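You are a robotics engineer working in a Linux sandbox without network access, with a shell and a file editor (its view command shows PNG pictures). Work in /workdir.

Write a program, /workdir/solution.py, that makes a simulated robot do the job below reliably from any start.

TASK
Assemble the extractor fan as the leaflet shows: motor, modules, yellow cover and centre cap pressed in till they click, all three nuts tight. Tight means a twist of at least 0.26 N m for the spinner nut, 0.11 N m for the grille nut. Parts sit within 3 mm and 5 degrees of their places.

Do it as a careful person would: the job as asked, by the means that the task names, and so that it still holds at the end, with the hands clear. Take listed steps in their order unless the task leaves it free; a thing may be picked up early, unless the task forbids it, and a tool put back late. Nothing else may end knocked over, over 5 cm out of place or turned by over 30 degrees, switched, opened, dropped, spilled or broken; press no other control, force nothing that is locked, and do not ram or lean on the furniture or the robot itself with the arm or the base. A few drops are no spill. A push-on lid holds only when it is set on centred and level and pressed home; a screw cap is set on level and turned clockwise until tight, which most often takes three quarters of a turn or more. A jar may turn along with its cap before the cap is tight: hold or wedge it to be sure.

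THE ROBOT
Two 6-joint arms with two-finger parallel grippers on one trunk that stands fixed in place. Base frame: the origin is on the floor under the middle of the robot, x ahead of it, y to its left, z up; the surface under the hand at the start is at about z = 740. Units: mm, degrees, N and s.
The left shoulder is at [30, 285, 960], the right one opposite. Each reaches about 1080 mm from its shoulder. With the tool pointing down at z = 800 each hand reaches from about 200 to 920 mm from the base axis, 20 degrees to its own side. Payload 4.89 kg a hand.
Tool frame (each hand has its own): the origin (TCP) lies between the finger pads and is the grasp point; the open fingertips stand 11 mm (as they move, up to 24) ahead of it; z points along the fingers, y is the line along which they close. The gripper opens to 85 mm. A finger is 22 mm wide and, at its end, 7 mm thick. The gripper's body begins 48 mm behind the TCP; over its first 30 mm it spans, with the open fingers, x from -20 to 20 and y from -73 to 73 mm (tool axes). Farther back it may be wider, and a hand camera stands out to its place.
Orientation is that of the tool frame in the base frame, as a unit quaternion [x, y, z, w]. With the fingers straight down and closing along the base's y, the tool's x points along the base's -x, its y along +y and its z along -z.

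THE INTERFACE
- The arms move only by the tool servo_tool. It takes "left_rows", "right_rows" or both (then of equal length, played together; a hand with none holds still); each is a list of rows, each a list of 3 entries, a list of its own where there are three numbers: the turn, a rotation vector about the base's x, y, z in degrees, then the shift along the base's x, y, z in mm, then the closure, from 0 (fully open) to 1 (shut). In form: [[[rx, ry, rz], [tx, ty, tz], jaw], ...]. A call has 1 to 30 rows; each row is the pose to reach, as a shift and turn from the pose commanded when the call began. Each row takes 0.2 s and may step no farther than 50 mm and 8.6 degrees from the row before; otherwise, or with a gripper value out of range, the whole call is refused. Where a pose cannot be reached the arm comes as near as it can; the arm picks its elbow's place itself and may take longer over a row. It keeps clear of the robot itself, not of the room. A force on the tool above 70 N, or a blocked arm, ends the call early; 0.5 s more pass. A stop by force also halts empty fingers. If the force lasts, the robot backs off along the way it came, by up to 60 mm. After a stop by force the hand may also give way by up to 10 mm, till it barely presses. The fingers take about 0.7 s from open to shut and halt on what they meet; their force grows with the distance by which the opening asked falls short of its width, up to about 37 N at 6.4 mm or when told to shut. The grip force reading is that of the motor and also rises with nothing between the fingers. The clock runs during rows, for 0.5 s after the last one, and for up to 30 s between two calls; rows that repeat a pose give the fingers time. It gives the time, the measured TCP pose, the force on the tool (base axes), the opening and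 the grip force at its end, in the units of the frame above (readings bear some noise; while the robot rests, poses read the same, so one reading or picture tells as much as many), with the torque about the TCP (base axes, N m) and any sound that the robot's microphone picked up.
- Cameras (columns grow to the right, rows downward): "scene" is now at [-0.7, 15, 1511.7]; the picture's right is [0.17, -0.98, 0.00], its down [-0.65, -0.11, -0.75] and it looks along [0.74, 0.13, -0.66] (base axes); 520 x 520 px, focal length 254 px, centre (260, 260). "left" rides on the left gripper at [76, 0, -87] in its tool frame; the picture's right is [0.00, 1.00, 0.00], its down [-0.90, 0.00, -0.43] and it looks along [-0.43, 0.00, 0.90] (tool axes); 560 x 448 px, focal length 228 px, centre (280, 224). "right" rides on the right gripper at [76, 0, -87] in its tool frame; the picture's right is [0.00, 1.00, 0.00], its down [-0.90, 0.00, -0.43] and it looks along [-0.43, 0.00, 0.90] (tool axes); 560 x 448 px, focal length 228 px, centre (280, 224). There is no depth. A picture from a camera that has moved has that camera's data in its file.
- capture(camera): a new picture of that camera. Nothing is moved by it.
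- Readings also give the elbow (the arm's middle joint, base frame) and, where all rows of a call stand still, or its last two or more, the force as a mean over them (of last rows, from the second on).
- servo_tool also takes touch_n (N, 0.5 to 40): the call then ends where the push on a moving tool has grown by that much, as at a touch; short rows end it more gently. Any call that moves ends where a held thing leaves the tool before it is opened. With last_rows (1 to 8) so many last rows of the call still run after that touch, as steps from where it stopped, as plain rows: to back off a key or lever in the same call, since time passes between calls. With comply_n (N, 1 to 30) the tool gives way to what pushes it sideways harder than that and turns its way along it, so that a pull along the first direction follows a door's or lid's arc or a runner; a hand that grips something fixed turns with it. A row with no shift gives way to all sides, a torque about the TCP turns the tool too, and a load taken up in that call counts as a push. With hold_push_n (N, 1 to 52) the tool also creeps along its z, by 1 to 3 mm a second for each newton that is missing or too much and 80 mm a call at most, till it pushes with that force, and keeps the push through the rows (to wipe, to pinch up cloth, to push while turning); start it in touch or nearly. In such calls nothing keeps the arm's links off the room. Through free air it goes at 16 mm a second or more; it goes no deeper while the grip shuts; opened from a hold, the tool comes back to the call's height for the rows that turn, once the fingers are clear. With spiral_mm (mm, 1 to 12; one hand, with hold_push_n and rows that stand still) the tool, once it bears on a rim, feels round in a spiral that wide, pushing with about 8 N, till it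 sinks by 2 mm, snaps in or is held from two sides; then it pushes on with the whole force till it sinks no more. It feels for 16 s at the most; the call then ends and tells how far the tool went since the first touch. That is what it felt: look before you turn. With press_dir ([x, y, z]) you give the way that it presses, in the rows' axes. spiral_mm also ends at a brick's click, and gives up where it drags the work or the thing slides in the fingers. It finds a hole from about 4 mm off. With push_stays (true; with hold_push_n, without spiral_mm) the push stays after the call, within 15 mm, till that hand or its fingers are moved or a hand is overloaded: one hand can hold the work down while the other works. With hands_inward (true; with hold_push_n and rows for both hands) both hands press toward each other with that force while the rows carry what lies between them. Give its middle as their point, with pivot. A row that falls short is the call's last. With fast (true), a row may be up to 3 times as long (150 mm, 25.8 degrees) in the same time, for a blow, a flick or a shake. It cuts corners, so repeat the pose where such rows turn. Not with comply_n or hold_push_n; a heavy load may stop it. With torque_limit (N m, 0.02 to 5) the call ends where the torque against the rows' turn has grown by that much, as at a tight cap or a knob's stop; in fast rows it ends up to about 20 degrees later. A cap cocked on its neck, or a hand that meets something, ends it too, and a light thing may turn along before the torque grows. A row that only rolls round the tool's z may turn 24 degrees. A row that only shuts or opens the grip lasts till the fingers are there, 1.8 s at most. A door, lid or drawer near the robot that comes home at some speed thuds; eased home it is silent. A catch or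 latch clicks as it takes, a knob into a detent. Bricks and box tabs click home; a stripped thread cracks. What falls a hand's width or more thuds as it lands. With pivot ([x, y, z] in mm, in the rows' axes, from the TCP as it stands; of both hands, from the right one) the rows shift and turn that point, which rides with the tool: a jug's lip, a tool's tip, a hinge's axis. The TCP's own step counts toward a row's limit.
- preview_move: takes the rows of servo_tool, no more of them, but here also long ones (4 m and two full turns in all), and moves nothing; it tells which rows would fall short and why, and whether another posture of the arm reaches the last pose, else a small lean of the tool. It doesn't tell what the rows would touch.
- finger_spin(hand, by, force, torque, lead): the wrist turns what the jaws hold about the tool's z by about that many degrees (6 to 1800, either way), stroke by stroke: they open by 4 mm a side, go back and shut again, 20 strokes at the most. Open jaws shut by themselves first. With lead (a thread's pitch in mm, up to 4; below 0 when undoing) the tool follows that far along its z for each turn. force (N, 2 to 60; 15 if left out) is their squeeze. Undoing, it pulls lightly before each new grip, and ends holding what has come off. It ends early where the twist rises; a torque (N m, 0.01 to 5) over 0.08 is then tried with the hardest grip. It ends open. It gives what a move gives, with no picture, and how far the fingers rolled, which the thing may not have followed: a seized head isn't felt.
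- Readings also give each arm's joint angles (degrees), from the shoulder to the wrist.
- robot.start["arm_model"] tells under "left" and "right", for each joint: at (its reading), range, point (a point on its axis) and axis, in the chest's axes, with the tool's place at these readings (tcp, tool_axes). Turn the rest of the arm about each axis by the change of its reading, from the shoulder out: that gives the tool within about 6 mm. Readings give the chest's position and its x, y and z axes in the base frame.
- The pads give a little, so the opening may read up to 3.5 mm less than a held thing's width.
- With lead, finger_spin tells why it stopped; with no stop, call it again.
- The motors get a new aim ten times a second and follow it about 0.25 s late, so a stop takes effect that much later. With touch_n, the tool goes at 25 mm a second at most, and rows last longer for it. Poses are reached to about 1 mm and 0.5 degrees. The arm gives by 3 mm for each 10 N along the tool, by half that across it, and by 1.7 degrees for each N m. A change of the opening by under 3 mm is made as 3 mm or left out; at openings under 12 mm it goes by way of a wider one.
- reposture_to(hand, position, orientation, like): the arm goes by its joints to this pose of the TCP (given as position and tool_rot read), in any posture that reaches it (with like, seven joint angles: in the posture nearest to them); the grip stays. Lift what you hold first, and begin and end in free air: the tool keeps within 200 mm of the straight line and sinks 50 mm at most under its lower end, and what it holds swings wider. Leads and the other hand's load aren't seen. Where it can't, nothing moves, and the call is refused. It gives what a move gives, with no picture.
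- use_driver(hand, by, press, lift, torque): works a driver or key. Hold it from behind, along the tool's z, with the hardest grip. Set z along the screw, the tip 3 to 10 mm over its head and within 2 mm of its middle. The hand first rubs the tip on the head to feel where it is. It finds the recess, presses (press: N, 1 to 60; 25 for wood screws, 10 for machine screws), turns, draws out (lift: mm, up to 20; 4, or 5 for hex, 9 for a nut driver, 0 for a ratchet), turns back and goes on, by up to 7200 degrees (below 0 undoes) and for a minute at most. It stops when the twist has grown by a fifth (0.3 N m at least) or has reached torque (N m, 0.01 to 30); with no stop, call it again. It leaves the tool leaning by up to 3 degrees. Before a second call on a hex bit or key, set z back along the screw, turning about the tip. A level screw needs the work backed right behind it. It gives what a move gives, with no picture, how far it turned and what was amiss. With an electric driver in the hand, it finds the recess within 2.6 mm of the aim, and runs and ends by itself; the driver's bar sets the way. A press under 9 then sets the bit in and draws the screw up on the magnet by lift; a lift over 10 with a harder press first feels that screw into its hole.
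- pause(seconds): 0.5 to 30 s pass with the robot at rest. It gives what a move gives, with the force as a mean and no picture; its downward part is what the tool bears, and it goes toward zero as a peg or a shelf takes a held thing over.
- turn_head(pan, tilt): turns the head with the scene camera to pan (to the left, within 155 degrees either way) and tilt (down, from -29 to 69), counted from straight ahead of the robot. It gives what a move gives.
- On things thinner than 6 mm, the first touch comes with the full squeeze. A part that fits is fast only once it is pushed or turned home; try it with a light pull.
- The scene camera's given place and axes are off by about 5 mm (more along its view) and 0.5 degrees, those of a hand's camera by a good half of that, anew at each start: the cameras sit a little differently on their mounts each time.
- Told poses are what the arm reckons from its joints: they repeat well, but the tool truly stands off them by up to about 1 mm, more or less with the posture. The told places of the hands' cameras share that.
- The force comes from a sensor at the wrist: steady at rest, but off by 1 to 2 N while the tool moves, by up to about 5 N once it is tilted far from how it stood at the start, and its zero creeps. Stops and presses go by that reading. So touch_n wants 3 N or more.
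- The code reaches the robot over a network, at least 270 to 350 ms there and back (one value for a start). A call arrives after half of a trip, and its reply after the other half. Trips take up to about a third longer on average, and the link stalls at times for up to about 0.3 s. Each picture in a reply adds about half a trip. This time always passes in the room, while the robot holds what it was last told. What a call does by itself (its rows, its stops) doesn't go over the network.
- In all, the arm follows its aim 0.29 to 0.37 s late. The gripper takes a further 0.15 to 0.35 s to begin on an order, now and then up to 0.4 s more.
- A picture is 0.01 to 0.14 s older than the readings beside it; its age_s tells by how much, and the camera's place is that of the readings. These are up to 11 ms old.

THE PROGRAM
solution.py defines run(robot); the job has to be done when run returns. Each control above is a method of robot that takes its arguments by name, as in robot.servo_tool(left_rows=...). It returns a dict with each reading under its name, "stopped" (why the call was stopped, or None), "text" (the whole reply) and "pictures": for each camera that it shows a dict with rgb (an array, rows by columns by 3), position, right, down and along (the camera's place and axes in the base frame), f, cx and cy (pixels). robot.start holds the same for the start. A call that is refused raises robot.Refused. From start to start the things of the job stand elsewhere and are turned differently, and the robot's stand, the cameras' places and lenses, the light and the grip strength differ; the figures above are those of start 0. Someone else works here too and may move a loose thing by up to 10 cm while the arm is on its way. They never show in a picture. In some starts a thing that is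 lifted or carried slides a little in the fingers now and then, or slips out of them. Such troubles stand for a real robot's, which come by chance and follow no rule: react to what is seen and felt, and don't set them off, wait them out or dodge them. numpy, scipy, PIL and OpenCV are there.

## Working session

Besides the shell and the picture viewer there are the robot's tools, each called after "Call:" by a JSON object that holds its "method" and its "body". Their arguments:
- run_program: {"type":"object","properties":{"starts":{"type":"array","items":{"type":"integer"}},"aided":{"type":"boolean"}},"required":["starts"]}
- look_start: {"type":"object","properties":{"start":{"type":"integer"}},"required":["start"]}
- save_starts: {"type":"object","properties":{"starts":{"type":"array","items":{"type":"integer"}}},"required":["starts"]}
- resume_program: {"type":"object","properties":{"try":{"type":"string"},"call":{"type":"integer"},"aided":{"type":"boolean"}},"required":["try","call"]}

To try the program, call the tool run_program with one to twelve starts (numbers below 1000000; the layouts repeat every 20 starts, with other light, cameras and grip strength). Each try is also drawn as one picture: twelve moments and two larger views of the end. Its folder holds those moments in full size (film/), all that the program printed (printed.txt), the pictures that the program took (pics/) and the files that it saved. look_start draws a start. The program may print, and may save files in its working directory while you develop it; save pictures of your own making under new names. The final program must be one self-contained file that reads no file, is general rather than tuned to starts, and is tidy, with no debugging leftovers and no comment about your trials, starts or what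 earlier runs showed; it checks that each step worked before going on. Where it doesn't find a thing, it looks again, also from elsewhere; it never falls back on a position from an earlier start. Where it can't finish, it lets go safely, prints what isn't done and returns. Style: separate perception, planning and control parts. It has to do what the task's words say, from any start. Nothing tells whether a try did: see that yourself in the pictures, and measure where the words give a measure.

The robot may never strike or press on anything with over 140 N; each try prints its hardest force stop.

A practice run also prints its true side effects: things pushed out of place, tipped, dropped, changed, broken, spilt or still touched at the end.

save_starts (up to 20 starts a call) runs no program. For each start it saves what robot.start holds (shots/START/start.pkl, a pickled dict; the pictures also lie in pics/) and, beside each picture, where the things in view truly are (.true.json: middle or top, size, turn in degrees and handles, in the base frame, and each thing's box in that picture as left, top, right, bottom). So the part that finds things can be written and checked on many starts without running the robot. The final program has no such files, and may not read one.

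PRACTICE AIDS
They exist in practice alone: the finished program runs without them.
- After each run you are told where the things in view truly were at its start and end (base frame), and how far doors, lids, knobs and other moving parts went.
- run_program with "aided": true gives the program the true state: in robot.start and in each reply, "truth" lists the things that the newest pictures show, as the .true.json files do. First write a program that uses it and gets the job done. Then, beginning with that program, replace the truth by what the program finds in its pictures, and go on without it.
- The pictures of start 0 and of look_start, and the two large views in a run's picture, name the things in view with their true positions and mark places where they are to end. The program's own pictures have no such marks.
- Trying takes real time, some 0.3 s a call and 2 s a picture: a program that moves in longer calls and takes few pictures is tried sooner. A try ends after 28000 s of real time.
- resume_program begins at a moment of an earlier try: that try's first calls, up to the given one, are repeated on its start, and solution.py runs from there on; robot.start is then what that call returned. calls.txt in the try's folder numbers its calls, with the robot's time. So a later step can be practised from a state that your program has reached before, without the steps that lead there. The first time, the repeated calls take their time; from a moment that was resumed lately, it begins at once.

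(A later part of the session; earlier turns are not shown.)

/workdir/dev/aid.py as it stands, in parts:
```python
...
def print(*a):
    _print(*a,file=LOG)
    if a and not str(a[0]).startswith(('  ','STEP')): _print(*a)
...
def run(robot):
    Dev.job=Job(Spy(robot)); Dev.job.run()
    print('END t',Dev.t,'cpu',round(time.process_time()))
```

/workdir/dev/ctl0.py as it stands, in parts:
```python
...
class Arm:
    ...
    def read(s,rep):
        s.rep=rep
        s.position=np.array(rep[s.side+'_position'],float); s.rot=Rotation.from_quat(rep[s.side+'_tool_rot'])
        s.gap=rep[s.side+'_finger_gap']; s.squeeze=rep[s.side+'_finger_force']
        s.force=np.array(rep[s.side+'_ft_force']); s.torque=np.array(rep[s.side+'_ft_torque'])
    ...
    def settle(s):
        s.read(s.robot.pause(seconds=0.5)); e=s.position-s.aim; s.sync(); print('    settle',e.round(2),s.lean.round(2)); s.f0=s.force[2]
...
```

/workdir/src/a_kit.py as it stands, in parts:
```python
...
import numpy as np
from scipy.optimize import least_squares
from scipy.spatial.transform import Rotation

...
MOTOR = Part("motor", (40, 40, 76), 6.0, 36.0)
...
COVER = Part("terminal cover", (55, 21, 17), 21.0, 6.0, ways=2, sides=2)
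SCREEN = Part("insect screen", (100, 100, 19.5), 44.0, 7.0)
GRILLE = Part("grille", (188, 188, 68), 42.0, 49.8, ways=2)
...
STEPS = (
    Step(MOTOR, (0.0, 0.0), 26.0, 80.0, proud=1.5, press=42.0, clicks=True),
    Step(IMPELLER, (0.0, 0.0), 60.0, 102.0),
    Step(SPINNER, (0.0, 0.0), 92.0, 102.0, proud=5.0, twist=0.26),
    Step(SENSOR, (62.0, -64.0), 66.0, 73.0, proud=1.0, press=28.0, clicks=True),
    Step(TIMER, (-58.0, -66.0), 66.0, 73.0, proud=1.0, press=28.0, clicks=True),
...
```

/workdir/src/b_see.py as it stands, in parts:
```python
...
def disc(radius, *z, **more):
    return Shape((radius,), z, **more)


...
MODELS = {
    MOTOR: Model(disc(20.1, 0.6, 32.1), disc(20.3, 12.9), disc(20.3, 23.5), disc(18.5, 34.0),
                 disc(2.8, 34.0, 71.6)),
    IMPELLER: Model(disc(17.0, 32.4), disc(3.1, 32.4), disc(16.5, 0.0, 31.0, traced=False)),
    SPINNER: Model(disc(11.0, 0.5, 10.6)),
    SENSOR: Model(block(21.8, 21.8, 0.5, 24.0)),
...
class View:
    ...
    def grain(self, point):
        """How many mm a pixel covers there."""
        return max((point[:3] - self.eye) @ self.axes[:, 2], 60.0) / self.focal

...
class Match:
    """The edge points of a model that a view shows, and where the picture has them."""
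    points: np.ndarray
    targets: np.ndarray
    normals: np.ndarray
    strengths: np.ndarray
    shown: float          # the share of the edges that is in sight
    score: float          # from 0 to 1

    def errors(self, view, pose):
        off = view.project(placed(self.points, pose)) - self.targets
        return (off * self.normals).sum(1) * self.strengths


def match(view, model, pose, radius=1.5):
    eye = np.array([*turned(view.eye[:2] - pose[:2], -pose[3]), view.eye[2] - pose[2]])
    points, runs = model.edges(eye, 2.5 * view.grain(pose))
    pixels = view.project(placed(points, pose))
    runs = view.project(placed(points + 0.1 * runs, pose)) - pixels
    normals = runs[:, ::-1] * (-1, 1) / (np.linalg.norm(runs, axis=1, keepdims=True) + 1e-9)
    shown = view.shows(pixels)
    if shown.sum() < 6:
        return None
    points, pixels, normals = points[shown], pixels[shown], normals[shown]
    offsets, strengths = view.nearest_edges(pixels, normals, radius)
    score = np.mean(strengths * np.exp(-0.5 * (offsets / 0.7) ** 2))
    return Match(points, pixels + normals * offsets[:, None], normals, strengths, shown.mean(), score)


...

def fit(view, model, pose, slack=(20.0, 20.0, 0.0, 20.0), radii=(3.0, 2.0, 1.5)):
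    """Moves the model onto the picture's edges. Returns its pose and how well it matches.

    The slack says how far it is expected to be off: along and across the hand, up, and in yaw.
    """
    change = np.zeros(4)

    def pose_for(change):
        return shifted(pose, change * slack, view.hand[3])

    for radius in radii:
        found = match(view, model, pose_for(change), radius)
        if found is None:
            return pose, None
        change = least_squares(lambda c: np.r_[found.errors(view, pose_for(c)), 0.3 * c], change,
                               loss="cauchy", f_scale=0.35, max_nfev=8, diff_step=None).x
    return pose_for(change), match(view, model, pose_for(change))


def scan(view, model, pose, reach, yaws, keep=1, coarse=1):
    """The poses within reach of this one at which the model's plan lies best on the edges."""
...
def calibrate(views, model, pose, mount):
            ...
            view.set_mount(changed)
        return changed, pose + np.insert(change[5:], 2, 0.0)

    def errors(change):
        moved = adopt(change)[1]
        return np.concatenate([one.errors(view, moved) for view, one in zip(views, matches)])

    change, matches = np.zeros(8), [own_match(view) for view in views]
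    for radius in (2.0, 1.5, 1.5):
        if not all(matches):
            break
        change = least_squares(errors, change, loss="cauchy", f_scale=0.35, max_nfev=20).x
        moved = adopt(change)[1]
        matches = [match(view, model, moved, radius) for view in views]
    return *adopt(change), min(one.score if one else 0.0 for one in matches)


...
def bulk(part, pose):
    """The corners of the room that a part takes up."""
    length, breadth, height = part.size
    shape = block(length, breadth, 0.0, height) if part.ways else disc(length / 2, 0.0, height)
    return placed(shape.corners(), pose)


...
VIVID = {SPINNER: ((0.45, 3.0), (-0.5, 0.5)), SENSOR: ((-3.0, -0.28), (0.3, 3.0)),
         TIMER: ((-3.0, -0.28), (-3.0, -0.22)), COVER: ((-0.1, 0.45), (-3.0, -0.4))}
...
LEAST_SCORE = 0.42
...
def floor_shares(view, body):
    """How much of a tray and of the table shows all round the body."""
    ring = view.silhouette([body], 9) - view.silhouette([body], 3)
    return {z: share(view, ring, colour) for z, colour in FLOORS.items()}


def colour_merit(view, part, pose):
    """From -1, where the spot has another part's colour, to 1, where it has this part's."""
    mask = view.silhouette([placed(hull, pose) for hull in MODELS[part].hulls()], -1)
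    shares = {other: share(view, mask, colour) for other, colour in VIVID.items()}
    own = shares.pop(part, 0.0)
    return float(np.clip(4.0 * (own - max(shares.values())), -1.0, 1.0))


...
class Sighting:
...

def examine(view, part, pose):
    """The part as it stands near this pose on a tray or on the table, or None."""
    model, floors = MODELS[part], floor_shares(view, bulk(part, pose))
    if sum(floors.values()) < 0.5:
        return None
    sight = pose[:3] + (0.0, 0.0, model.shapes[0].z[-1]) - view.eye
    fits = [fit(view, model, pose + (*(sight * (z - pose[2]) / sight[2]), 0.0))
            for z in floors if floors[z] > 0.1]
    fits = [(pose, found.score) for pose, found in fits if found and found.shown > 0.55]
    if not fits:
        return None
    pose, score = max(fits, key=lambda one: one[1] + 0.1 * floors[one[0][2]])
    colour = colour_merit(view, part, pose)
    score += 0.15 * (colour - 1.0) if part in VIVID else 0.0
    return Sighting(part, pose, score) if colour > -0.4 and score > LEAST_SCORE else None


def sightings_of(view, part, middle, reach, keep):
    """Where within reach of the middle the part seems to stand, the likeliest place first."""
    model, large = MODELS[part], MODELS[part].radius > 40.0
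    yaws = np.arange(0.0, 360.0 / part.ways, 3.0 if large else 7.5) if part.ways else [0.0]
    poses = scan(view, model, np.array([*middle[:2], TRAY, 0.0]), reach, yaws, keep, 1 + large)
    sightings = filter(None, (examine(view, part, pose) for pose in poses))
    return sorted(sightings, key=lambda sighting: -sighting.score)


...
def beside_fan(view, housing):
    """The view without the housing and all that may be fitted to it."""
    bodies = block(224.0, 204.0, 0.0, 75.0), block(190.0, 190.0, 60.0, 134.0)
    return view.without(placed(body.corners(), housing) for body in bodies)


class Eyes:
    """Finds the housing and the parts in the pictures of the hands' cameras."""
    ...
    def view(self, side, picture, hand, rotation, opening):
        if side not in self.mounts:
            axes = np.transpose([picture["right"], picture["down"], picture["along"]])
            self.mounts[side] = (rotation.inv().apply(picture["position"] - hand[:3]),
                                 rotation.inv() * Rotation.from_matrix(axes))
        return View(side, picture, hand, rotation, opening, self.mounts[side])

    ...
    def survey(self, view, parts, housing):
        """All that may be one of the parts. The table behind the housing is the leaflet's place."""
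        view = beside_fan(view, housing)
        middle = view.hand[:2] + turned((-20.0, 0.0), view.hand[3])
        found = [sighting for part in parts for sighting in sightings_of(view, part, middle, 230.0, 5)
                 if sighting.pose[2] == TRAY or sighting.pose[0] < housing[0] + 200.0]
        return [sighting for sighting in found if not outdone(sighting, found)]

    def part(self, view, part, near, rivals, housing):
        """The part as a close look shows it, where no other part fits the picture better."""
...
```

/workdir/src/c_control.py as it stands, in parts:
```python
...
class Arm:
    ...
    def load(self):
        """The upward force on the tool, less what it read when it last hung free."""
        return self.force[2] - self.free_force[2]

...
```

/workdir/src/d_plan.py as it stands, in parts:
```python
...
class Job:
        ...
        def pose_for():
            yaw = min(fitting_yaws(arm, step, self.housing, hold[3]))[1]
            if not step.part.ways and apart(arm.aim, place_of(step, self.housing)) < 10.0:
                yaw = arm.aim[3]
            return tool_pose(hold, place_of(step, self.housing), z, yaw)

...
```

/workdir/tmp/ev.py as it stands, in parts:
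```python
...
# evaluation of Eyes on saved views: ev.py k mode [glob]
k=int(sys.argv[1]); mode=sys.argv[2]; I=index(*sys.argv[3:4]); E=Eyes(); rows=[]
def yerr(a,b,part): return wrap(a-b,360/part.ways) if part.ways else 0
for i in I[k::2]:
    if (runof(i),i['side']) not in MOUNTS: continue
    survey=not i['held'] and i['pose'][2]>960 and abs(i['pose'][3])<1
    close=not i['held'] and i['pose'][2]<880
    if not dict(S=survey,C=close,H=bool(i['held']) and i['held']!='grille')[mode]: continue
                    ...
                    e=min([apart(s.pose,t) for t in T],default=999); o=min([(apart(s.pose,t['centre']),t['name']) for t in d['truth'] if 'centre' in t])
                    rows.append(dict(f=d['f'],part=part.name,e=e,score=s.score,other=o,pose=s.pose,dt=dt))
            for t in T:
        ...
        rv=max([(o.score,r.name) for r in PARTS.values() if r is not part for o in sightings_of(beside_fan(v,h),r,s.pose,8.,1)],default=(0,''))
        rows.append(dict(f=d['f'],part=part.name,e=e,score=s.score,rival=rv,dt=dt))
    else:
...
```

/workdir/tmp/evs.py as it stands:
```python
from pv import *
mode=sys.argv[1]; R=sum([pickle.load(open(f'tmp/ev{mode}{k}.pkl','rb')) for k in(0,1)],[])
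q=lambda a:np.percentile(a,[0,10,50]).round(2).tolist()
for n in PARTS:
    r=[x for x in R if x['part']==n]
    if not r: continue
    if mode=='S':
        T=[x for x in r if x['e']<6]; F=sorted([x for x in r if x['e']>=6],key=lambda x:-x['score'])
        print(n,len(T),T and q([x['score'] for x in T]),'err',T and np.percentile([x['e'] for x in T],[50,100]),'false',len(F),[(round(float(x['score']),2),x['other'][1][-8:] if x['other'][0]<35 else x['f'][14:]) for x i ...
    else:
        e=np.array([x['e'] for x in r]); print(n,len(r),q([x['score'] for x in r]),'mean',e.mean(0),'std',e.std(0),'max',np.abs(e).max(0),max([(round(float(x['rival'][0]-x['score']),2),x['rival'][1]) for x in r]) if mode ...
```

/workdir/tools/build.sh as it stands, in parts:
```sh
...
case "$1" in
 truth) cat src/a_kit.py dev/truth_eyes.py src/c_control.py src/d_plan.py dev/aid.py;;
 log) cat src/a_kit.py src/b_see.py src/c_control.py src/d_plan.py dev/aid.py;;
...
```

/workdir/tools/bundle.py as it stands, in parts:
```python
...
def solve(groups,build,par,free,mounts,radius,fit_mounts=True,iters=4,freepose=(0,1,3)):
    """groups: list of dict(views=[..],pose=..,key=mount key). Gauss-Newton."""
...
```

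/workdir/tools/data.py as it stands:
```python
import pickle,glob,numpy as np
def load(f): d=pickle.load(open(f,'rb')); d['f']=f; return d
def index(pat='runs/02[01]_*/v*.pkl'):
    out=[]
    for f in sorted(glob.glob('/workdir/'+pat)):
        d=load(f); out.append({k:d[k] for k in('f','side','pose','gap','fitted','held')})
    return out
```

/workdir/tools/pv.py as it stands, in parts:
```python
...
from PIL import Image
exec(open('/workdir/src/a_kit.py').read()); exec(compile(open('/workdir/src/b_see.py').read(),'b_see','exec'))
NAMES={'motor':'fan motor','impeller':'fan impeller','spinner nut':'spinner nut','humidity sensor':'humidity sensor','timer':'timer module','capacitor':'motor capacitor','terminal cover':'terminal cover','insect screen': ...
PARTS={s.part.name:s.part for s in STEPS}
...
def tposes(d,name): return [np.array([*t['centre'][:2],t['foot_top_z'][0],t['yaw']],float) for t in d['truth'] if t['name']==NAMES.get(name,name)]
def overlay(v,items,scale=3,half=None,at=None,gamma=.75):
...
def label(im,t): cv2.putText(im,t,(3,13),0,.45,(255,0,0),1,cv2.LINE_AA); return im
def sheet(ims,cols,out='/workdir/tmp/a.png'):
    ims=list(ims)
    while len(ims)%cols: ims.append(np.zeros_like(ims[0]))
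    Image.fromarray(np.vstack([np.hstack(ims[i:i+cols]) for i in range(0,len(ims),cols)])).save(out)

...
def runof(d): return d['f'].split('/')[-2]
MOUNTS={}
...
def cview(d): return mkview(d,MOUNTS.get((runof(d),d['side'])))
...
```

```bash
cd /workdir && grep -n "EYES survey" runs/022_start47/log.txt | head -2 | cut -c1-600; grep -n "EYES part.* -4.0, 0.0" -B3 -A12 runs/022_*/log.txt | cut -c1-250 | head -24; sed -i 's/^def cview(d): .*/def cview(d): return mkview(d,d.get("mount") or MOUNTS.get((runof(d),d["side"])))/' tools/pv.py; cat > tmp/t19.py <<'EOF'
from pv import *
ims=[]
d=load('/workdir/runs/022_start47/v013.pkl'); v=cview(d); h=tposes(d,'fan housing')[0]
S=Eyes().survey(v,[COVER],h); print(S)
ims.append(overlay(v,[(MODELS[COVER],s.pose) for s in S],1.5))
ims.append(overlay(cview(load('/workdir/runs/022_start47/v124.pkl')),[],1.5))
sheet(ims,2)
EOF
./py tmp/t19.py
```

```text
17:  EYES survey 6.8s [('r nut', 662, -455, 744, 0, 0.8), ('ensor', 598, -316, 744, 36, 0.7), ('motor', 737, -448, 744, -1, 0.54), ('e nut', 539, -371, 744, 0, 0.84), ('e nut', 536, -446, 744, 0, 0.68), ('e cap', 664, -380, 744, 0, 0.96), ('e cap', 744, -452, 744, 0, 0.54), ('citor', 602, -418, 744, 4, 0.88), ('eller', 729, -292, 744, 0, 0.9), ('timer', 617, -268, 744, 89, 0.86), ('cover', 801, -367, 744, 89, 0.53)]
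174:  EYES survey 2.8s [('e cap', 654, -380, 744, 0, 0.96)]
runs/022_start52/log.txt-17-  EYES survey 6.3s [('motor', 667, -386, 744, 16, 0.54), ('timer', 553, -204, 744, 86, 0.9), ('e cap', 596, -317, 744, 0, 0.88), ('e cap', 677, -392, 744, 16, 0.56), ('ensor', 566, -255, 744, 34, 0.7), ('eller', 663, -231,
runs/022_start52/log.txt-18-  #14 t=58.7 r n=6 p=[667.0, -386.1, 868.2] y=0 F=[-0.2, 0.1, 0.3] Tz=0.01 g=22.0/0   | otor[667, -386, 744, -94, 0] sing[541, 37, 740, -52, 0]
runs/022_start52/log.txt-19-  #15 look right motor
runs/022_start52/log.txt:20:  EYES part 2.0s ([668.6, -386.2, 740.0, -0.7], 'err', [1.6, -0.2, -4.0, 0.0], 0.61)
runs/022_start52/log.txt-21-  #16 t=65.5 r n=15 p=[668.9, -386.2, 801.9] y=0 F=[-0.1, 0.4, 0.6] Tz=0.01 g=22.0/0 {'touch_n': 5.0} ['stopped in row 15 (right hand): the force on the tool change..far along as the tool got'] | otor[667, -386, 744, -94, 
runs/022_start52/log.txt-22-  #17 t=67.3 r n=1 p=[669.0, -386.2, 802.2] y=-0 F=[0.3, 0.3, 0.9] Tz=0.0 g=5.9/34   | otor[667, -386, 744, -94, 0] sing[541, 37, 740, -52, 0]
runs/022_start52/log.txt-23-  #18 look right motor
runs/022_start52/log.txt-24-  EYES hold 0.6s ('axis', 0, 'hold', [-0.4, 0.0, -62.2, -0.7], 'seen-hold', [1.1, -0.0, 0.0, 0.0], 'true-hold', [-1.6, 0.2, 4.0, 0.0])
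runs/022_start52/log.txt-25-  #19 t=72.3 r n=14 p=[541.6, 37.8, 949.9] y=39 F=[0.3, 0.3, -2.0] Tz=0.01 g=5.9/34   | otor[540, 37, 892, -56, 0] sing[541, 37, 740, -52, 0]
runs/022_start52/log.txt-26-  #20 look right motor
runs/022_start52/log.txt-27-  EYES hold 0.7s ('axis', 2, 'hold', [-0.4, 0.0, -62.2, -0.7], 'seen-hold', [0.0, -0.0, 2.2, 0.0], 'true-hold', [-1.3, 0.4, 4.3, 0.0])
runs/022_start52/log.txt-28-  EYES housing 0.6s ([541.1, 36.3, 740.0, -52.0], 'err', [0.1, -0.7, 0.0], 0.69)
runs/022_start52/log.txt-29-  #21 t=75.8 r n=3 p=[541.5, 36.6, 894.1] y=39 F=[-0.1, 0.2, -1.4] Tz=0.0 g=5.9/34   | otor[540, 36, 836, -56, 0] sing[541, 37, 740, -52, 0]
runs/022_start52/log.txt-30-  #22 look right motor
runs/022_start52/log.txt-31-  EYES hold 0.5s ('axis', 2, 'hold', [-0.4, 0.0, -60.0, -0.7], 'seen-hold', [-0.0, 0.0, 0.5, 0.0], 'true-hold', [-1.1, 0.5, 1.9, 0.0])
runs/022_start52/log.txt-32-  EYES housing 0.6s ([542.0, 36.6, 740.0, -51.9], 'err', [1.0, -0.4, 0.1], 0.7)
[Sighting(part=Part(name='terminal cover', size=(55, 21, 17), width=21.0, grip=6.0, ways=2, sides=2), pose=array([ 800.65, -367.39,  744.  ,   89.37]), score=np.float64(0.5301984503018939))]
```

View /workdir/tmp/a.png

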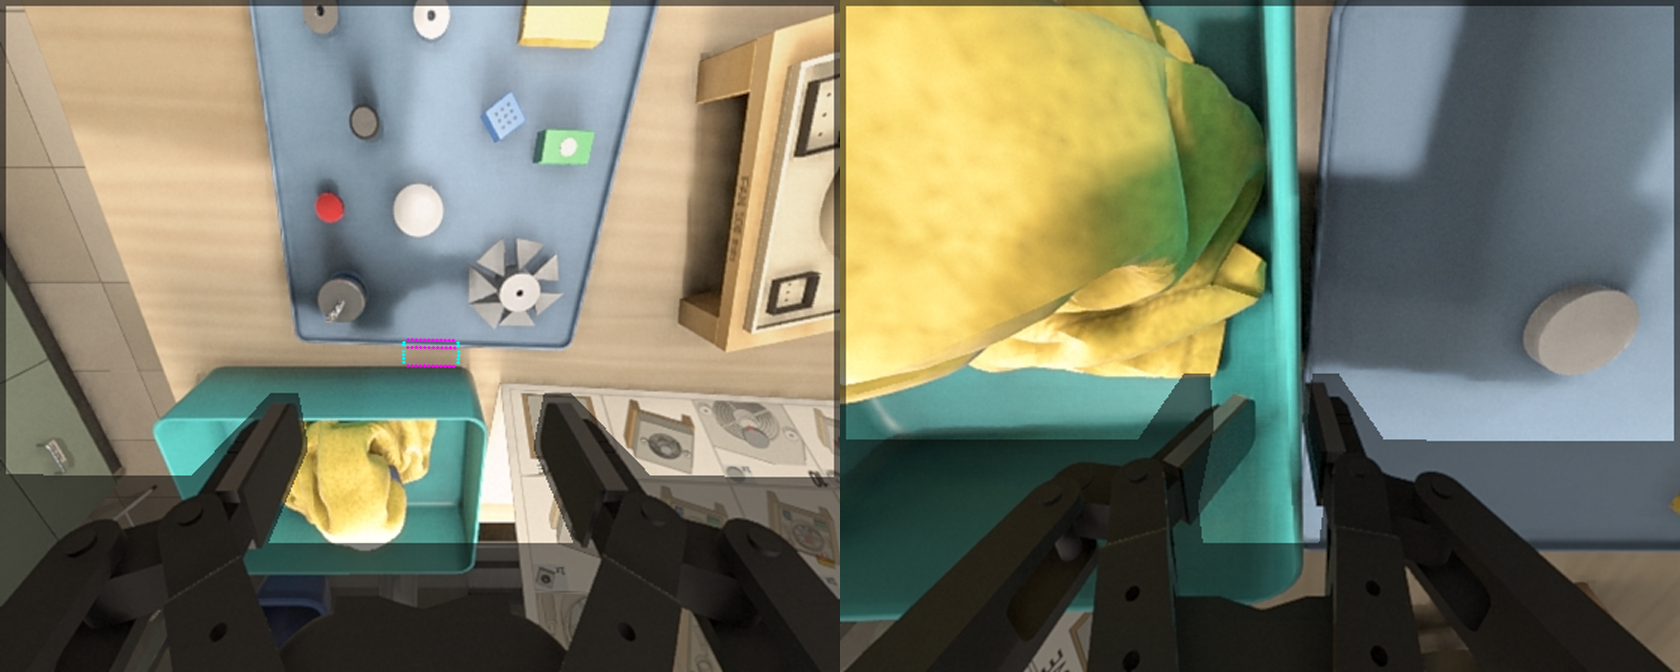

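```bash
cd /workdir && cat > tmp/t20.py <<'EOF'
from pv import *
ims=[]
for f in sorted(glob.glob('/workdir/runs/022_*/v01[56].pkl')):
    d=load(f)
    if d['pose'][2]>880: continue
    v=cview(d); t=tposes(d,'motor')[0]
    out=[]
    for z in (744,740):
        r=[fit(v,MODELS[MOTOR],t+(dx+(744-z)*.4,0,z-744,0)) for dx in(-3,-1.5,0,1.5,3)]
        out.append([(round(float(p[0]-t[0]),1),round(float(m.score),2)) for p,m in r])
    s=scan(v,MODELS[MOTOR],t,12,[0.])[0]
    print(f[18:],(s-t)[:2],floor_shares(v,bulk(MOTOR,t)).values(),'\n   ',out[0],'\n   ',out[1])
    p,m=fit(v,MODELS[MOTOR],t); ims.append(label(overlay(v,[(MODELS[MOTOR],p)],4,40,t+(0,0,30,0)),f[22:]))
sheet(ims,4)
EOF
./py tmp/t20.py
```

```text
start23/v015.pkl [-0.87 -0.87] dict_values([np.float64(0.8577524893314367), np.float64(0.1422475106685633)]) 
    [(-1.3, 0.31), (-1.3, 0.31), (1.1, 0.47), (1.1, 0.47), (1.1, 0.48)] 
    [(-0.6, 0.29), (-0.6, 0.29), (2.3, 0.42), (2.3, 0.41), (4.4, 0.38)]
start25/v015.pkl [0.   0.89] dict_values([np.float64(0.9470712773465068), np.float64(0.0)]) 
    [(-2.1, 0.39), (-2.0, 0.4), (0.6, 0.66), (0.6, 0.66), (0.5, 0.67)] 
    [(-0.9, 0.4), (1.7, 0.63), (1.7, 0.63), (1.7, 0.63), (3.7, 0.49)]
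start35/v015.pkl [ 0.   -0.86] dict_values([np.float64(0.9542349726775956), np.float64(0.022540983606557378)]) 
    [(-2.0, 0.47), (-1.9, 0.47), (0.5, 0.75), (0.5, 0.75), (0.5, 0.76)] 
    [(-1.5, 0.43), (1.7, 0.69), (1.7, 0.69), (1.7, 0.69), (3.8, 0.5)]
start38/v015.pkl [0.   1.73] dict_values([np.float64(0.990084985835694), np.float64(0.009915014164305949)]) 
    [(-2.7, 0.41), (-0.2, 0.65), (-0.2, 0.65), (-0.1, 0.65), (-0.0, 0.65)] 
    [(-2.1, 0.39), (1.0, 0.58), (1.0, 0.57), (3.2, 0.47), (3.1, 0.49)]
start39/v015.pkl [-0.86 -0.86] dict_values([np.float64(0.9410958904109589), np.float64(0.0589041095890411)]) 
    [(-2.3, 0.28), (0.4, 0.5), (0.4, 0.49), (0.4, 0.49), (0.4, 0.5)] 
    [(-1.2, 0.27), (1.8, 0.45), (1.8, 0.46), (1.8, 0.45), (3.4, 0.35)]
start44/v015.pkl [0. 0.] dict_values([np.float64(0.8556077904633983), np.float64(0.14439220953660176)]) 
    [(-2.8, 0.38), (-0.2, 0.62), (-0.2, 0.62), (-0.2, 0.62), (1.4, 0.4)] 
    [(-1.8, 0.37), (1.2, 0.58), (1.1, 0.59), (3.0, 0.42), (3.3, 0.44)]
start47/v015.pkl [ 0.   -0.85] dict_values([np.float64(0.9096267190569745), np.float64(0.08775376555337262)]) 
    [(-2.3, 0.39), (-2.3, 0.37), (0.7, 0.65), (0.7, 0.64), (0.7, 0.65)] 
    [(-1.3, 0.39), (1.9, 0.58), (1.9, 0.58), (1.9, 0.59), (4.1, 0.4)]
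start48/v015.pkl [0.   0.86] dict_values([np.float64(0.9024221453287197), np.float64(0.09757785467128027)]) 
    [(-2.1, 0.38), (-2.1, 0.38), (0.4, 0.6), (0.4, 0.6), (0.6, 0.6)] 
    [(-1.1, 0.36), (1.6, 0.55), (1.6, 0.55), (3.7, 0.47), (3.7, 0.48)]
start52/v015.pkl [-0.88 -0.88] dict_values([np.float64(0.8589652728561304), np.float64(0.1410347271438696)]) 
    [(-2.6, 0.39), (0.3, 0.66), (0.3, 0.66), (0.3, 0.66), (0.5, 0.65)] 
    [(-1.6, 0.4), (1.6, 0.61), (1.6, 0.61), (1.6, 0.61), (3.8, 0.46)]
start56/v015.pkl [-0.83  0.83] dict_values([np.float64(0.8985990660440294), np.float64(0.0800533689126084)]) 
    [(-2.4, 0.33), (0.2, 0.55), (0.2, 0.53), (0.2, 0.54), (0.4, 0.54)] 
    [(-2.0, 0.28), (1.4, 0.48), (1.4, 0.48), (3.5, 0.4), (3.6, 0.4)]
```

View /workdir/tmp/a.png

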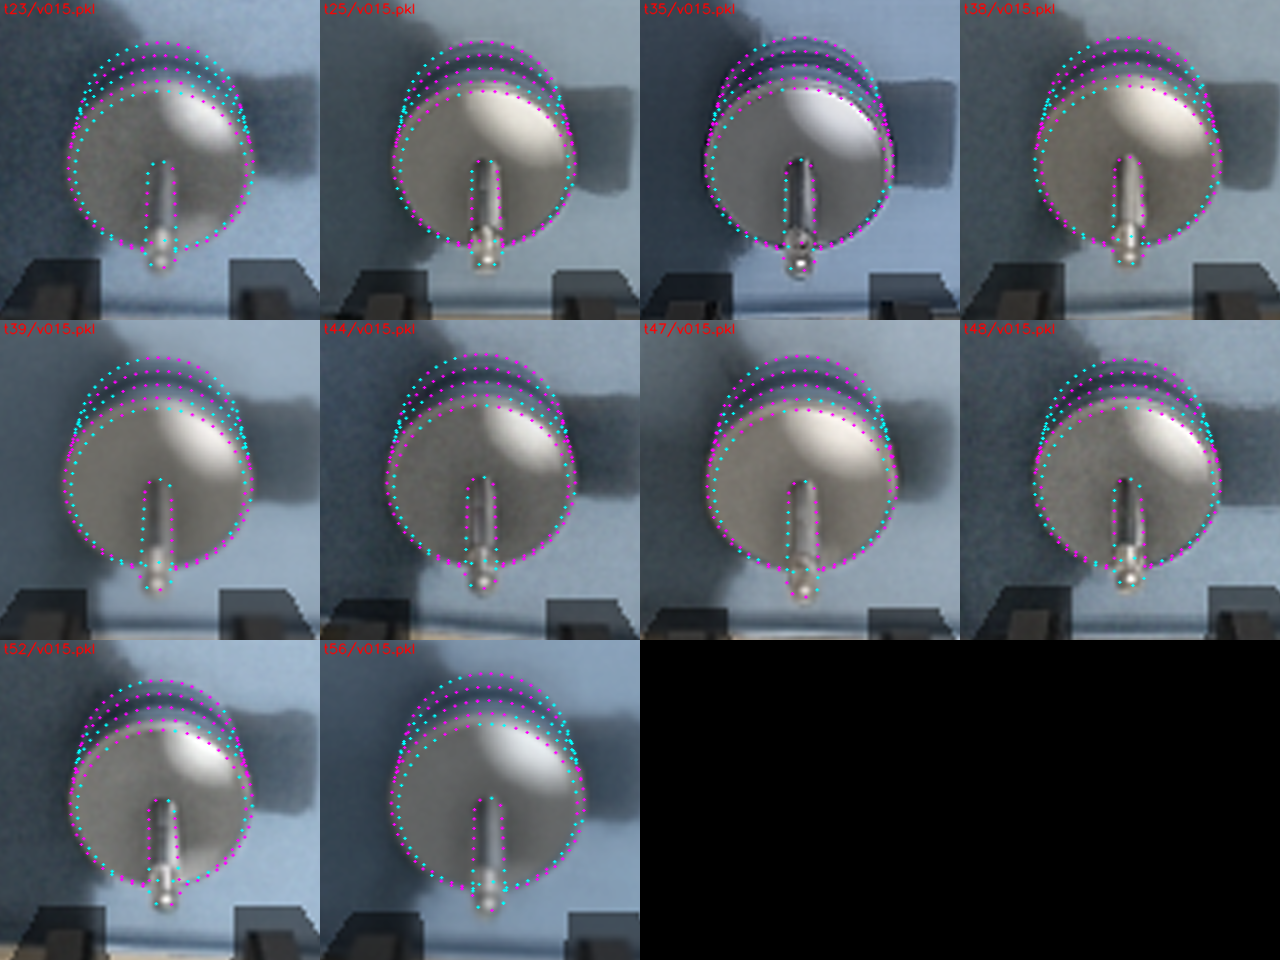

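```bash
cd /workdir && cat > tools/ed.py <<'EOF'
def sub(path,pairs):
    s=open(path).read()
    for a,b in pairs:
        assert s.count(a)==1,(path,a,s.count(a))
        s=s.replace(a,b)
    open(path,'w').write(s)
def between(path,a,b,new):
    s=open(path).read(); i=s.index(a); j=s.index(b,i) if b else len(s); open(path,'w').write(s[:i]+new+s[j:])
A,B,C,P='src/a_kit.py','src/b_see.py','src/c_control.py','src/d_plan.py'
EOF
cat > tmp/e.py <<'EOF'
from ed import *
sub(B,[("disc(20.3, 23.5), disc(18.5, 34.0),\n                 disc(2.8, 34.0, 71.6)),","disc(20.3, 23.5), disc(2.8, 34.0, 71.6)),"),
('''    shown: float          # the share of the edges that is in sight
    score: float          # from 0 to 1
''','''    merits: np.ndarray    # from 0 to 1: how distinct each edge is, and how near its place
    shown: float          # the share of the edges that is in sight

    @property
    def score(self):
        return self.merits.mean()

    @property
    def weakest(self):
        """The score in the direction that the picture bears out least."""
        expected = self.normals.T @ self.normals + 1e-6 * np.eye(2)
        found = self.normals.T * self.merits @ self.normals
        return np.linalg.eigvals(np.linalg.solve(expected, found)).real.min()
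'''),
('''    score = np.mean(strengths * np.exp(-0.5 * (offsets / 0.7) ** 2))
    return Match(points, pixels + normals * offsets[:, None], normals, strengths, shown.mean(), score)
''','''    merits = strengths * np.exp(-0.5 * (offsets / 0.7) ** 2)
    return Match(points, pixels + normals * offsets[:, None], normals, strengths, merits, shown.mean())
''')])
between(B,'def examine(','def sightings_of','''def examine(view, part, pose):
    """The part as it stands near this pose on a tray or on the table, or None."""
    model, floors = MODELS[part], floor_shares(view, bulk(part, pose))
    rough = match(view, model, pose, 3.0)
    if sum(floors.values()) < 0.5 or rough is None or rough.strengths.mean() < 0.35:
        return None
    sight = pose[:3] + (0.0, 0.0, model.shapes[0].z[-1]) - view.eye
    nudge = 3.0 * view.grain(pose) * np.array([*sight[:2], 0.0, 0.0]) / (np.hypot(*sight[:2]) + 1e-6)
    fits = [fit(view, model, pose + (*(sight * (z - pose[2]) / sight[2]), 0.0) + k * nudge)
            for z in floors if floors[z] > 0.25 or part is GRILLE for k in (-1, 0, 1)]
    fits = [(pose, found) for pose, found in fits if found and found.shown > 0.55]
    if not fits:
        return None
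    pose, found = max(fits, key=lambda one: one[1].score + 0.1 * floors[one[0][2]])
    colour = colour_merit(view, part, pose)
    score = found.score + (0.15 * (colour - 1.0) if part in VIVID else 0.0)
    if colour < -0.4 or score < LEAST_SCORE or found.weakest < 0.2:
        return None
    return Sighting(part, pose, score)


''')
EOF
./py tmp/e.py && python3 - <<'EOF'
s=open('/workdir/tmp/ev.py').read()
s=s.replace("I=index(*sys.argv[3:4])","I=index(sys.argv[3] if len(sys.argv)>3 else 'runs/02[012]_*/v*.pkl')")
s=s.replace("    if (runof(i),i['side']) not in MOUNTS: continue\n","    if (runof(i),i['side']) not in MOUNTS and not i['mount']: continue\n")
s=s.replace("survey=not i['held'] and i['pose'][2]>960 and abs(i['pose'][3])<1","survey=not i['held'] and i['pose'][2]>960 and abs(i['pose'][3])<31")
s=s.replace("close=not i['held'] and i['pose'][2]<880","close=not i['held'] and i['pose'][2]<880 and i['pose'][2]>STEPS[i['fitted']].part.size[2]+775")
s=s.replace("other=o,pose=s.pose,dt=dt","other=o,pose=s.pose,dt=dt,w=match(beside_fan(v,h),MODELS[part],s.pose).weakest")
s=s.replace("rival=rv,dt=dt","rival=rv,dt=dt,w=match(beside_fan(v,h),MODELS[part],s.pose).weakest")
open('/workdir/tmp/ev.py','w').write(s)
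s=open('/workdir/tmp/evs.py').read()
s=s.replace("'err',T and","'w',T and q([x['w'] for x in T]),'err',T and").replace("(round(float(x['score']),2),x['other']","(round(float(x['score']),2),round(float(x['w']),2),x['other']").replace("'mean',e.mean(0)","mode=='C' and q([x['w'] for x in r]),'mean',e.mean(0)")
open('/workdir/tmp/evs.py','w').write(s)
s=open('/workdir/tools/data.py').read()
s=s.replace("{k:d[k] for k in('f','side','pose','gap','fitted','held')}","{k:d.get(k) for k in('f','side','pose','gap','fitted','held','mount')}")
open('/workdir/tools/data.py','w').write(s)
EOF
for m in S C; do (./py tmp/ev.py 0 $m & ./py tmp/ev.py 1 $m; wait); ./py tmp/evs.py $m; done
```

```text
missed 022_start47/v013.pkl terminal cover [ 542. -280.  744.  -92.] 0.83
motor 23 [0.52, 0.53, 0.71] w [0.44, 0.51, 0.68] err [0.93 2.31] false 0 [] dt 14.5
impeller 33 [0.75, 0.85, 0.92] w [0.73, 0.8, 0.91] err [1.38 2.54] false 10 [(0.57, 0.5, 'impeller'), (0.49, 0.42, 'impeller'), (0.49, 0.33, '020_start20/v013.pkl'), (0.49, 0.46, 'an motor')] dt 16.0
spinner nut 28 [0.74, 0.78, 0.88] w [0.67, 0.73, 0.87] err [1.03 2.6 ] false 4 [(0.62, 0.75, 'apacitor'), (0.5, 0.62, 'apacitor'), (0.47, 0.56, 'apacitor'), (0.42, 0.44, 'apacitor')] dt 14.5
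humidity sensor 37 [0.45, 0.62, 0.76] w [0.54, 0.68, 0.77] err [0.99 2.62] false 3 [(0.65, 0.66, 'r module'), (0.54, 0.64, 'r module'), (0.52, 0.65, 'r module')] dt 15.9
timer 48 [0.64, 0.8, 0.86] w [0.68, 0.77, 0.84] err [1.11 3.69] false 1 [(0.45, 0.33, 'r module')] dt 16.0
capacitor 29 [0.54, 0.64, 0.77] w [0.48, 0.6, 0.71] err [0.98 2.89] false 2 [(0.5, 0.47, 'impeller'), (0.44, 0.37, 'impeller')] dt 16.0
terminal cover 46 [0.62, 0.72, 0.86] w [0.31, 0.68, 0.82] err [1.2 5.3] false 6 [(0.65, 0.34, 'al cover'), (0.47, 0.51, 'r module'), (0.46, 0.61, 'r module'), (0.46, 0.57, '021_start30/v003.pkl')] dt 15.9
insect screen 14 [0.44, 0.49, 0.53] w [0.41, 0.45, 0.49] err [1.01 4.29] false 0 [] dt 6.7
grille 15 [0.73, 0.77, 0.83] w [0.71, 0.73, 0.81] err [0.85 1.86] false 0 [] dt 6.7
grille nut 71 [0.63, 0.7, 0.78] w [0.59, 0.66, 0.73] err [1.14 3.38] false 19 [(0.72, 0.68, 'apacitor'), (0.68, 0.64, 'apacitor'), (0.53, 0.44, 'apacitor'), (0.53, 0.43, '022_start51/v208.pkl')] dt 16.0
centre cap 42 [0.72, 0.76, 0.9] w [0.66, 0.73, 0.85] err [0.97 2.73] false 36 [(0.73, 0.63, 't screen'), (0.73, 0.69, 'an motor'), (0.71, 0.67, 'an motor'), (0.71, 0.66, 'an motor')] dt 15.9
Still running in the background as job /tmp/bash_jobs.1000/bd7c25ea0e99 (pid 4889).
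```

```bash
cd /workdir && tail -n 14 /tmp/bash_jobs.1000/bd7c25ea0e99/stdout; ls /tmp/bash_jobs.1000/bd7c25ea0e99; grep -h -B1 -A1 "slipped" runs/02[01]_*/log.txt runs/020_*/printed.txt | cut -c1-330
```

```text
missed 022_start47/v013.pkl terminal cover [ 542. -280.  744.  -92.] 0.83
motor 23 [0.52, 0.53, 0.71] w [0.44, 0.51, 0.68] err [0.93 2.31] false 0 [] dt 14.5
impeller 33 [0.75, 0.85, 0.92] w [0.73, 0.8, 0.91] err [1.38 2.54] false 10 [(0.57, 0.5, 'impeller'), (0.49, 0.42, 'impeller'), (0.49, 0.33, '020_start20/v013.pkl'), (0.49, 0.46, 'an motor')] dt 16.0
spinner nut 28 [0.74, 0.78, 0.88] w [0.67, 0.73, 0.87] err [1.03 2.6 ] false 4 [(0.62, 0.75, 'apacitor'), (0.5, 0.62, 'apacitor'), (0.47, 0.56, 'apacitor'), (0.42, 0.44, 'apacitor')] dt 14.5
humidity sensor 37 [0.45, 0.62, 0.76] w [0.54, 0.68, 0.77] err [0.99 2.62] false 3 [(0.65, 0.66, 'r module'), (0.54, 0.64, 'r module'), (0.52, 0.65, 'r module')] dt 15.9
timer 48 [0.64, 0.8, 0.86] w [0.68, 0.77, 0.84] err [1.11 3.69] false 1 [(0.45, 0.33, 'r module')] dt 16.0
capacitor 29 [0.54, 0.64, 0.77] w [0.48, 0.6, 0.71] err [0.98 2.89] false 2 [(0.5, 0.47, 'impeller'), (0.44, 0.37, 'impeller')] dt 16.0
terminal cover 46 [0.62, 0.72, 0.86] w [0.31, 0.68, 0.82] err [1.2 5.3] false 6 [(0.65, 0.34, 'al cover'), (0.47, 0.51, 'r module'), (0.46, 0.61, 'r module'), (0.46, 0.57, '021_start30/v003.pkl')] dt 15.9
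insect screen 14 [0.44, 0.49, 0.53] w [0.41, 0.45, 0.49] err [1.01 4.29] false 0 [] dt 6.7
grille 15 [0.73, 0.77, 0.83] w [0.71, 0.73, 0.81] err [0.85 1.86] false 0 [] dt 6.7
grille nut 71 [0.63, 0.7, 0.78] w [0.59, 0.66, 0.73] err [1.14 3.38] false 19 [(0.72, 0.68, 'apacitor'), (0.68, 0.64, 'apacitor'), (0.53, 0.44, 'apacitor'), (0.53, 0.43, '022_start51/v208.pkl')] dt 16.0
centre cap 42 [0.72, 0.76, 0.9] w [0.66, 0.73, 0.85] err [0.97 2.73] false 36 [(0.73, 0.63, 't screen'), (0.73, 0.69, 'an motor'), (0.71, 0.67, 'an motor'), (0.71, 0.66, 'an motor')] dt 15.9
pid
stderr
stdout
waiter
  #193 t=516.4 r n=21 p=[538.5, -120.4, 914.3] y=52 F=[-0.9, -0.6, -0.8] Tz=0.0 g=0.0/25  ['heard: thud', 'stopped in row 11 (right hand): the held thing left the tool..e is now the measured one'] |  nut[640, -285, 744, 2, 180] sing[581, 125, 740, -38, 0]
Trying the grille nut again: the grille nut slipped out of the fingers.
  #194 t=517.6 r n=1 p=[538.4, -120.4, 919.5] y=52 F=[-0.2, -0.7, -0.7] Tz=0.0 g=0.0/25   |  nut[640, -285, 744, 2, 180] sing[581, 125, 740, -38, 0]
--
  #153 t=395.0 l n=26 p=[581.2, 129.0, 920.6] y=65 F=[-1.1, 0.2, 0.6] Tz=-0.01 g=0.0/23  ['heard: thud', 'stopped in row 8 (left hand): the held thing left the tool; ..e is now the measured one'] | dule[552, 133, 740, -99, 0] sing[774, 135, 740, 94, 0]
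Trying the timer again: the timer slipped out of the fingers.
  #154 t=398.0 l n=9 p=[429.7, 429.7, 989.7] y=-0 F=[-0.4, 0.0, 0.4] Tz=-0.01 g=85.1/0   | dule[552, 133, 740, -99, 0] sing[774, 135, 740, 94, 0]
--
  #173 t=409.6 r n=12 p=[656.7, -212.7, 915.9] y=1 F=[0.5, 0.2, 0.4] Tz=-0.01 g=0.0/31  ['heard: thud', 'stopped in row 6 (right hand): the held thing left the tool;..e is now the measured one'] |  nut[695, -300, 744, 52, 0] sing[668, 61, 740, 5, 0]
Trying the grille nut again: the grille nut slipped out of the fingers.
  #174 t=411.9 r n=7 p=[646.9, -330.1, 803.8] y=0 F=[0.6, 0.1, -0.3] Tz=-0.01 g=38.9/0   |  nut[646, -331, 744, -88, 0] sing[668, 61, 740, 5, 0]
--
  #193 t=516.4 r n=21 p=[538.5, -120.4, 914.3] y=52 F=[-0.9, -0.6, -0.8] Tz=0.0 g=0.0/25  ['heard: thud', 'stopped in row 11 (right hand): the held thing left the tool..e is now the measured one'] |  nut[640, -285, 744, 2, 180] sing[581, 125, 740, -38, 0]
Trying the grille nut again: the grille nut slipped out of the fingers.
  #194 t=517.6 r n=1 p=[538.4, -120.4, 919.5] y=52 F=[-0.2, -0.7, -0.7] Tz=0.0 g=0.0/25   |  nut[640, -285, 744, 2, 180] sing[581, 125, 740, -38, 0]
--
  #153 t=395.0 l n=26 p=[581.2, 129.0, 920.6] y=65 F=[-1.1, 0.2, 0.6] Tz=-0.01 g=0.0/23  ['heard: thud', 'stopped in row 8 (left hand): the held thing left the tool; ..e is now the measured one'] | dule[552, 133, 740, -99, 0] sing[774, 135, 740, 94, 0]
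Trying the timer again: the timer slipped out of the fingers.
  #154 t=398.0 l n=9 p=[429.7, 429.7, 989.7] y=-0 F=[-0.4, 0.0, 0.4] Tz=-0.01 g=85.1/0   | dule[552, 133, 740, -99, 0] sing[774, 135, 740, 94, 0]
```

```bash
cd /workdir && sleep 120; tail -n 14 /tmp/bash_jobs.1000/bd7c25ea0e99/stdout | tail -n 14 | grep -v " w \[" ; cat > tmp/t21.py <<'EOF'
from pv import *
import cProfile,pstats
d=load('/workdir/runs/022_start47/v013.pkl'); v=cview(d); h=tposes(d,'fan housing')[0]
cProfile.run('Eyes().survey(v,list(PARTS.values()),h)','tmp/prof'); pstats.Stats('tmp/prof').sort_stats('cumtime').print_stats(22)
EOF
./py tmp/t21.py | cut -c1-150 | tail -28
```

```text
none 021_start24/v217.pkl centre cap [array([ 782., -154.,  744.,  -96.])] None
none 021_start30/v113.pkl capacitor [array([ 674., -439.,  744.,  -89.])] None
none 022_start47/v124.pkl terminal cover [array([ 532., -282.,  744.,  -91.])] None
motor 30 [0.5, 0.54, 0.67] [0.46, 0.5, 0.61] mean [0.13 0.01 0.   0.  ] std [0.48 0.68 0.   0.  ] max [1.17 1.39 0.   0.  ] (0.1, 'centre cap') dt 4.0
impeller 30 [0.61, 0.71, 0.82] [0.58, 0.66, 0.79] mean [ 0.14 -1.46  0.    0.  ] std [0.55 0.53 0.   0.  ] max [1.15 2.47 0.   0.  ] (-0.23, 'centre cap') dt 3.7
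spinner nut 29 [0.75, 0.77, 0.82] [0.7, 0.72, 0.8] mean [ 0.17 -0.09  0.    0.  ] std [0.42 0.6  0.   0.  ] max [1.03 1.84 0.   0.  ] (-0.75, '') dt 3.3
humidity sensor 33 [0.62, 0.66, 0.73] [0.53, 0.6, 0.68] mean [ 0.14 -0.2   0.    0.21] std [0.76 1.16 0.   0.77] max [2.76 6.29 0.   1.94] (-0.62, '') dt 3.9
timer 32 [0.56, 0.72, 0.78] [0.52, 0.65, 0.75] mean [ 0.14 -0.22  0.    0.12] std [0.52 0.49 0.   0.51] max [1.7  1.42 0.   1.44] (-0.56, '') dt 4.0
capacitor 28 [0.72, 0.77, 0.83] [0.62, 0.73, 0.78] mean [0.07 0.06 0.   0.  ] std [0.61 0.53 0.   0.  ] max [1.35 1.25 0.   0.  ] (-0.18, 'grille nut') dt 2.5
terminal cover 31 [0.81, 0.84, 0.91] [0.7, 0.79, 0.88] mean [0.41 0.33 0.   0.03] std [0.91 1.99 0.   0.35] max [ 4.72 10.97  0.    0.74] (-0.81, '') dt 3.1
insect screen 27 [0.52, 0.54, 0.61] [0.49, 0.5, 0.52] mean [-0.3  -0.01  0.    0.  ] std [0.53 0.43 0.   0.  ] max [1.26 1.07 0.   0.  ] (0.2, 'centre cap') dt 2.9
grille 28 [0.68, 0.74, 0.79] [0.63, 0.72, 0.76] mean [-0.05 -0.04  0.   -0.05] std [0.35 0.45 0.   0.25] max [0.72 0.91 0.   0.64] (-0.68, '') dt 4.4
grille nut 56 [0.64, 0.71, 0.81] [0.59, 0.64, 0.76] mean [0.01 0.03 0.   0.  ] std [0.51 0.49 0.   0.  ] max [1.35 1.11 0.   0.  ] (-0.64, '') dt 1.7
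centre cap 27 [0.68, 0.75, 0.85] [0.66, 0.73, 0.82] mean [ 0.18 -0.03  0.    0.  ] std [0.55 0.5  0.   0.  ] max [1.5 1.  0.  0. ] (-0.38, 'impeller') dt 0.9
   Ordered by: cumulative time
   List reduced from 334 to 22 due to restriction <22>

   ncalls  tottime  percall  cumtime  percall filename:lineno(function)
        1    0.000    0.000   20.389   20.389 {built-in method builtins.exec}
        1    0.000    0.000   20.389   20.389 <string>:1(<module>)
        1    0.000    0.000   20.389   20.389 b_see:486(survey)
       11    0.040    0.004   20.384    1.853 b_see:419(sightings_of)
       11    0.000    0.000   16.349    1.486 {built-in method builtins.sorted}
       66    0.002    0.000   16.349    0.248 b_see:424(<genexpr>)
       55    0.017    0.000   16.347    0.297 b_see:398(examine)
      162    0.021    0.000   15.262    0.094 b_see:269(fit)
    16276    0.167    0.000    5.323    0.000 b_see:283(<lambda>)
       11    2.474    0.225    3.995    0.363 b_see:288(scan)
```

```bash
cd /workdir && cat > tmp/e.py <<'EOF'
from ed import *
sub(A,[("from scipy.optimize import least_squares\n","")])
sub(B,[('''def fit(view, model, pose,''','''def settle(errors, start, pull):
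    """The values that make the errors least, outliers aside, with some pull towards zero."""
    at, step, ways = errors(start), np.zeros(len(start)), np.eye(len(start))
    slopes = np.transpose([(errors(start + 1e-3 * way) - at) / 1e-3 for way in ways])
    for width in (1.0, 0.7, 0.5, 0.35, 0.35, 0.35):
        weighted = slopes.T / (1.0 + ((at + slopes @ step) / width) ** 2)
        step = -np.linalg.solve(weighted @ slopes + pull * ways, weighted @ at + pull * start)
    return start + step


def fit(view, model, pose,'''),
('''        change = least_squares(lambda c: np.r_[found.errors(view, pose_for(c)), 0.3 * c], change,
                               loss="cauchy", f_scale=0.35, max_nfev=8, diff_step=None).x
''','''        change = settle(lambda values: found.errors(view, pose_for(values)), change, 0.09)
'''),
('''    for radius in (2.0, 1.5, 1.5):
        if not all(matches):
            break
        change = least_squares(errors, change, loss="cauchy", f_scale=0.35, max_nfev=20).x
''','''    for radius in (2.0, 1.5, 1.5, 1.5):
        if not all(matches):
            break
        change = settle(errors, settle(errors, change, 1e-3), 1e-3)
''')])
EOF
./py tmp/e.py && ./py tmp/t21.py | cut -c1-150 | tail -24 | head -14; cat > tmp/t22.py <<'EOF'
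from pv import *
R=sum([pickle.load(open(f'tmp/evC{k}.pkl','rb')) for k in(0,1)],[]); S=sum([pickle.load(open(f'tmp/evS{k}.pkl','rb')) for k in(0,1)],[])
ims=[]
for r in sorted([r for r in R if r['part']=='insect screen'],key=lambda r:r['score'])[::9]+sorted([r for r in S if r['part']=='insect screen'],key=lambda r:r['score'])[::5]:
    d=load(r['f']); v=cview(d); p,m=fit(v,MODELS[SCREEN],tposes(d,'insect screen')[0]); sc=2 if 'rival' in r else 4
    ims.append(label(overlay(v,[(MODELS[SCREEN],p)],sc,220/sc,p,.6),f"{r['f'][18:]} {m.score:.2f}"))
sheet(ims,3)
EOF
./py tmp/t22.py
```

```text
        1    0.000    0.000    9.770    9.770 {built-in method builtins.exec}
        1    0.000    0.000    9.770    9.770 <string>:1(<module>)
        1    0.000    0.000    9.770    9.770 b_see:495(survey)
       11    0.028    0.003    9.764    0.888 b_see:428(sightings_of)
       11    0.000    0.000    5.659    0.514 {built-in method builtins.sorted}
       66    0.002    0.000    5.659    0.086 b_see:433(<genexpr>)
       55    0.015    0.000    5.657    0.103 b_see:407(examine)
      162    0.012    0.000    4.631    0.029 b_see:279(fit)
       11    2.472    0.225    4.077    0.371 b_see:297(scan)
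      703    0.152    0.000    3.640    0.005 b_see:250(match)
      714    0.076    0.000    2.102    0.003 b_see:93(edges)
     2382    0.014    0.000    1.623    0.001 b_see:94(<genexpr>)
     1668    0.226    0.000    1.610    0.001 b_see:30(edges)
       14    0.181    0.013    1.452    0.104 b_see:213(edge_field)
```

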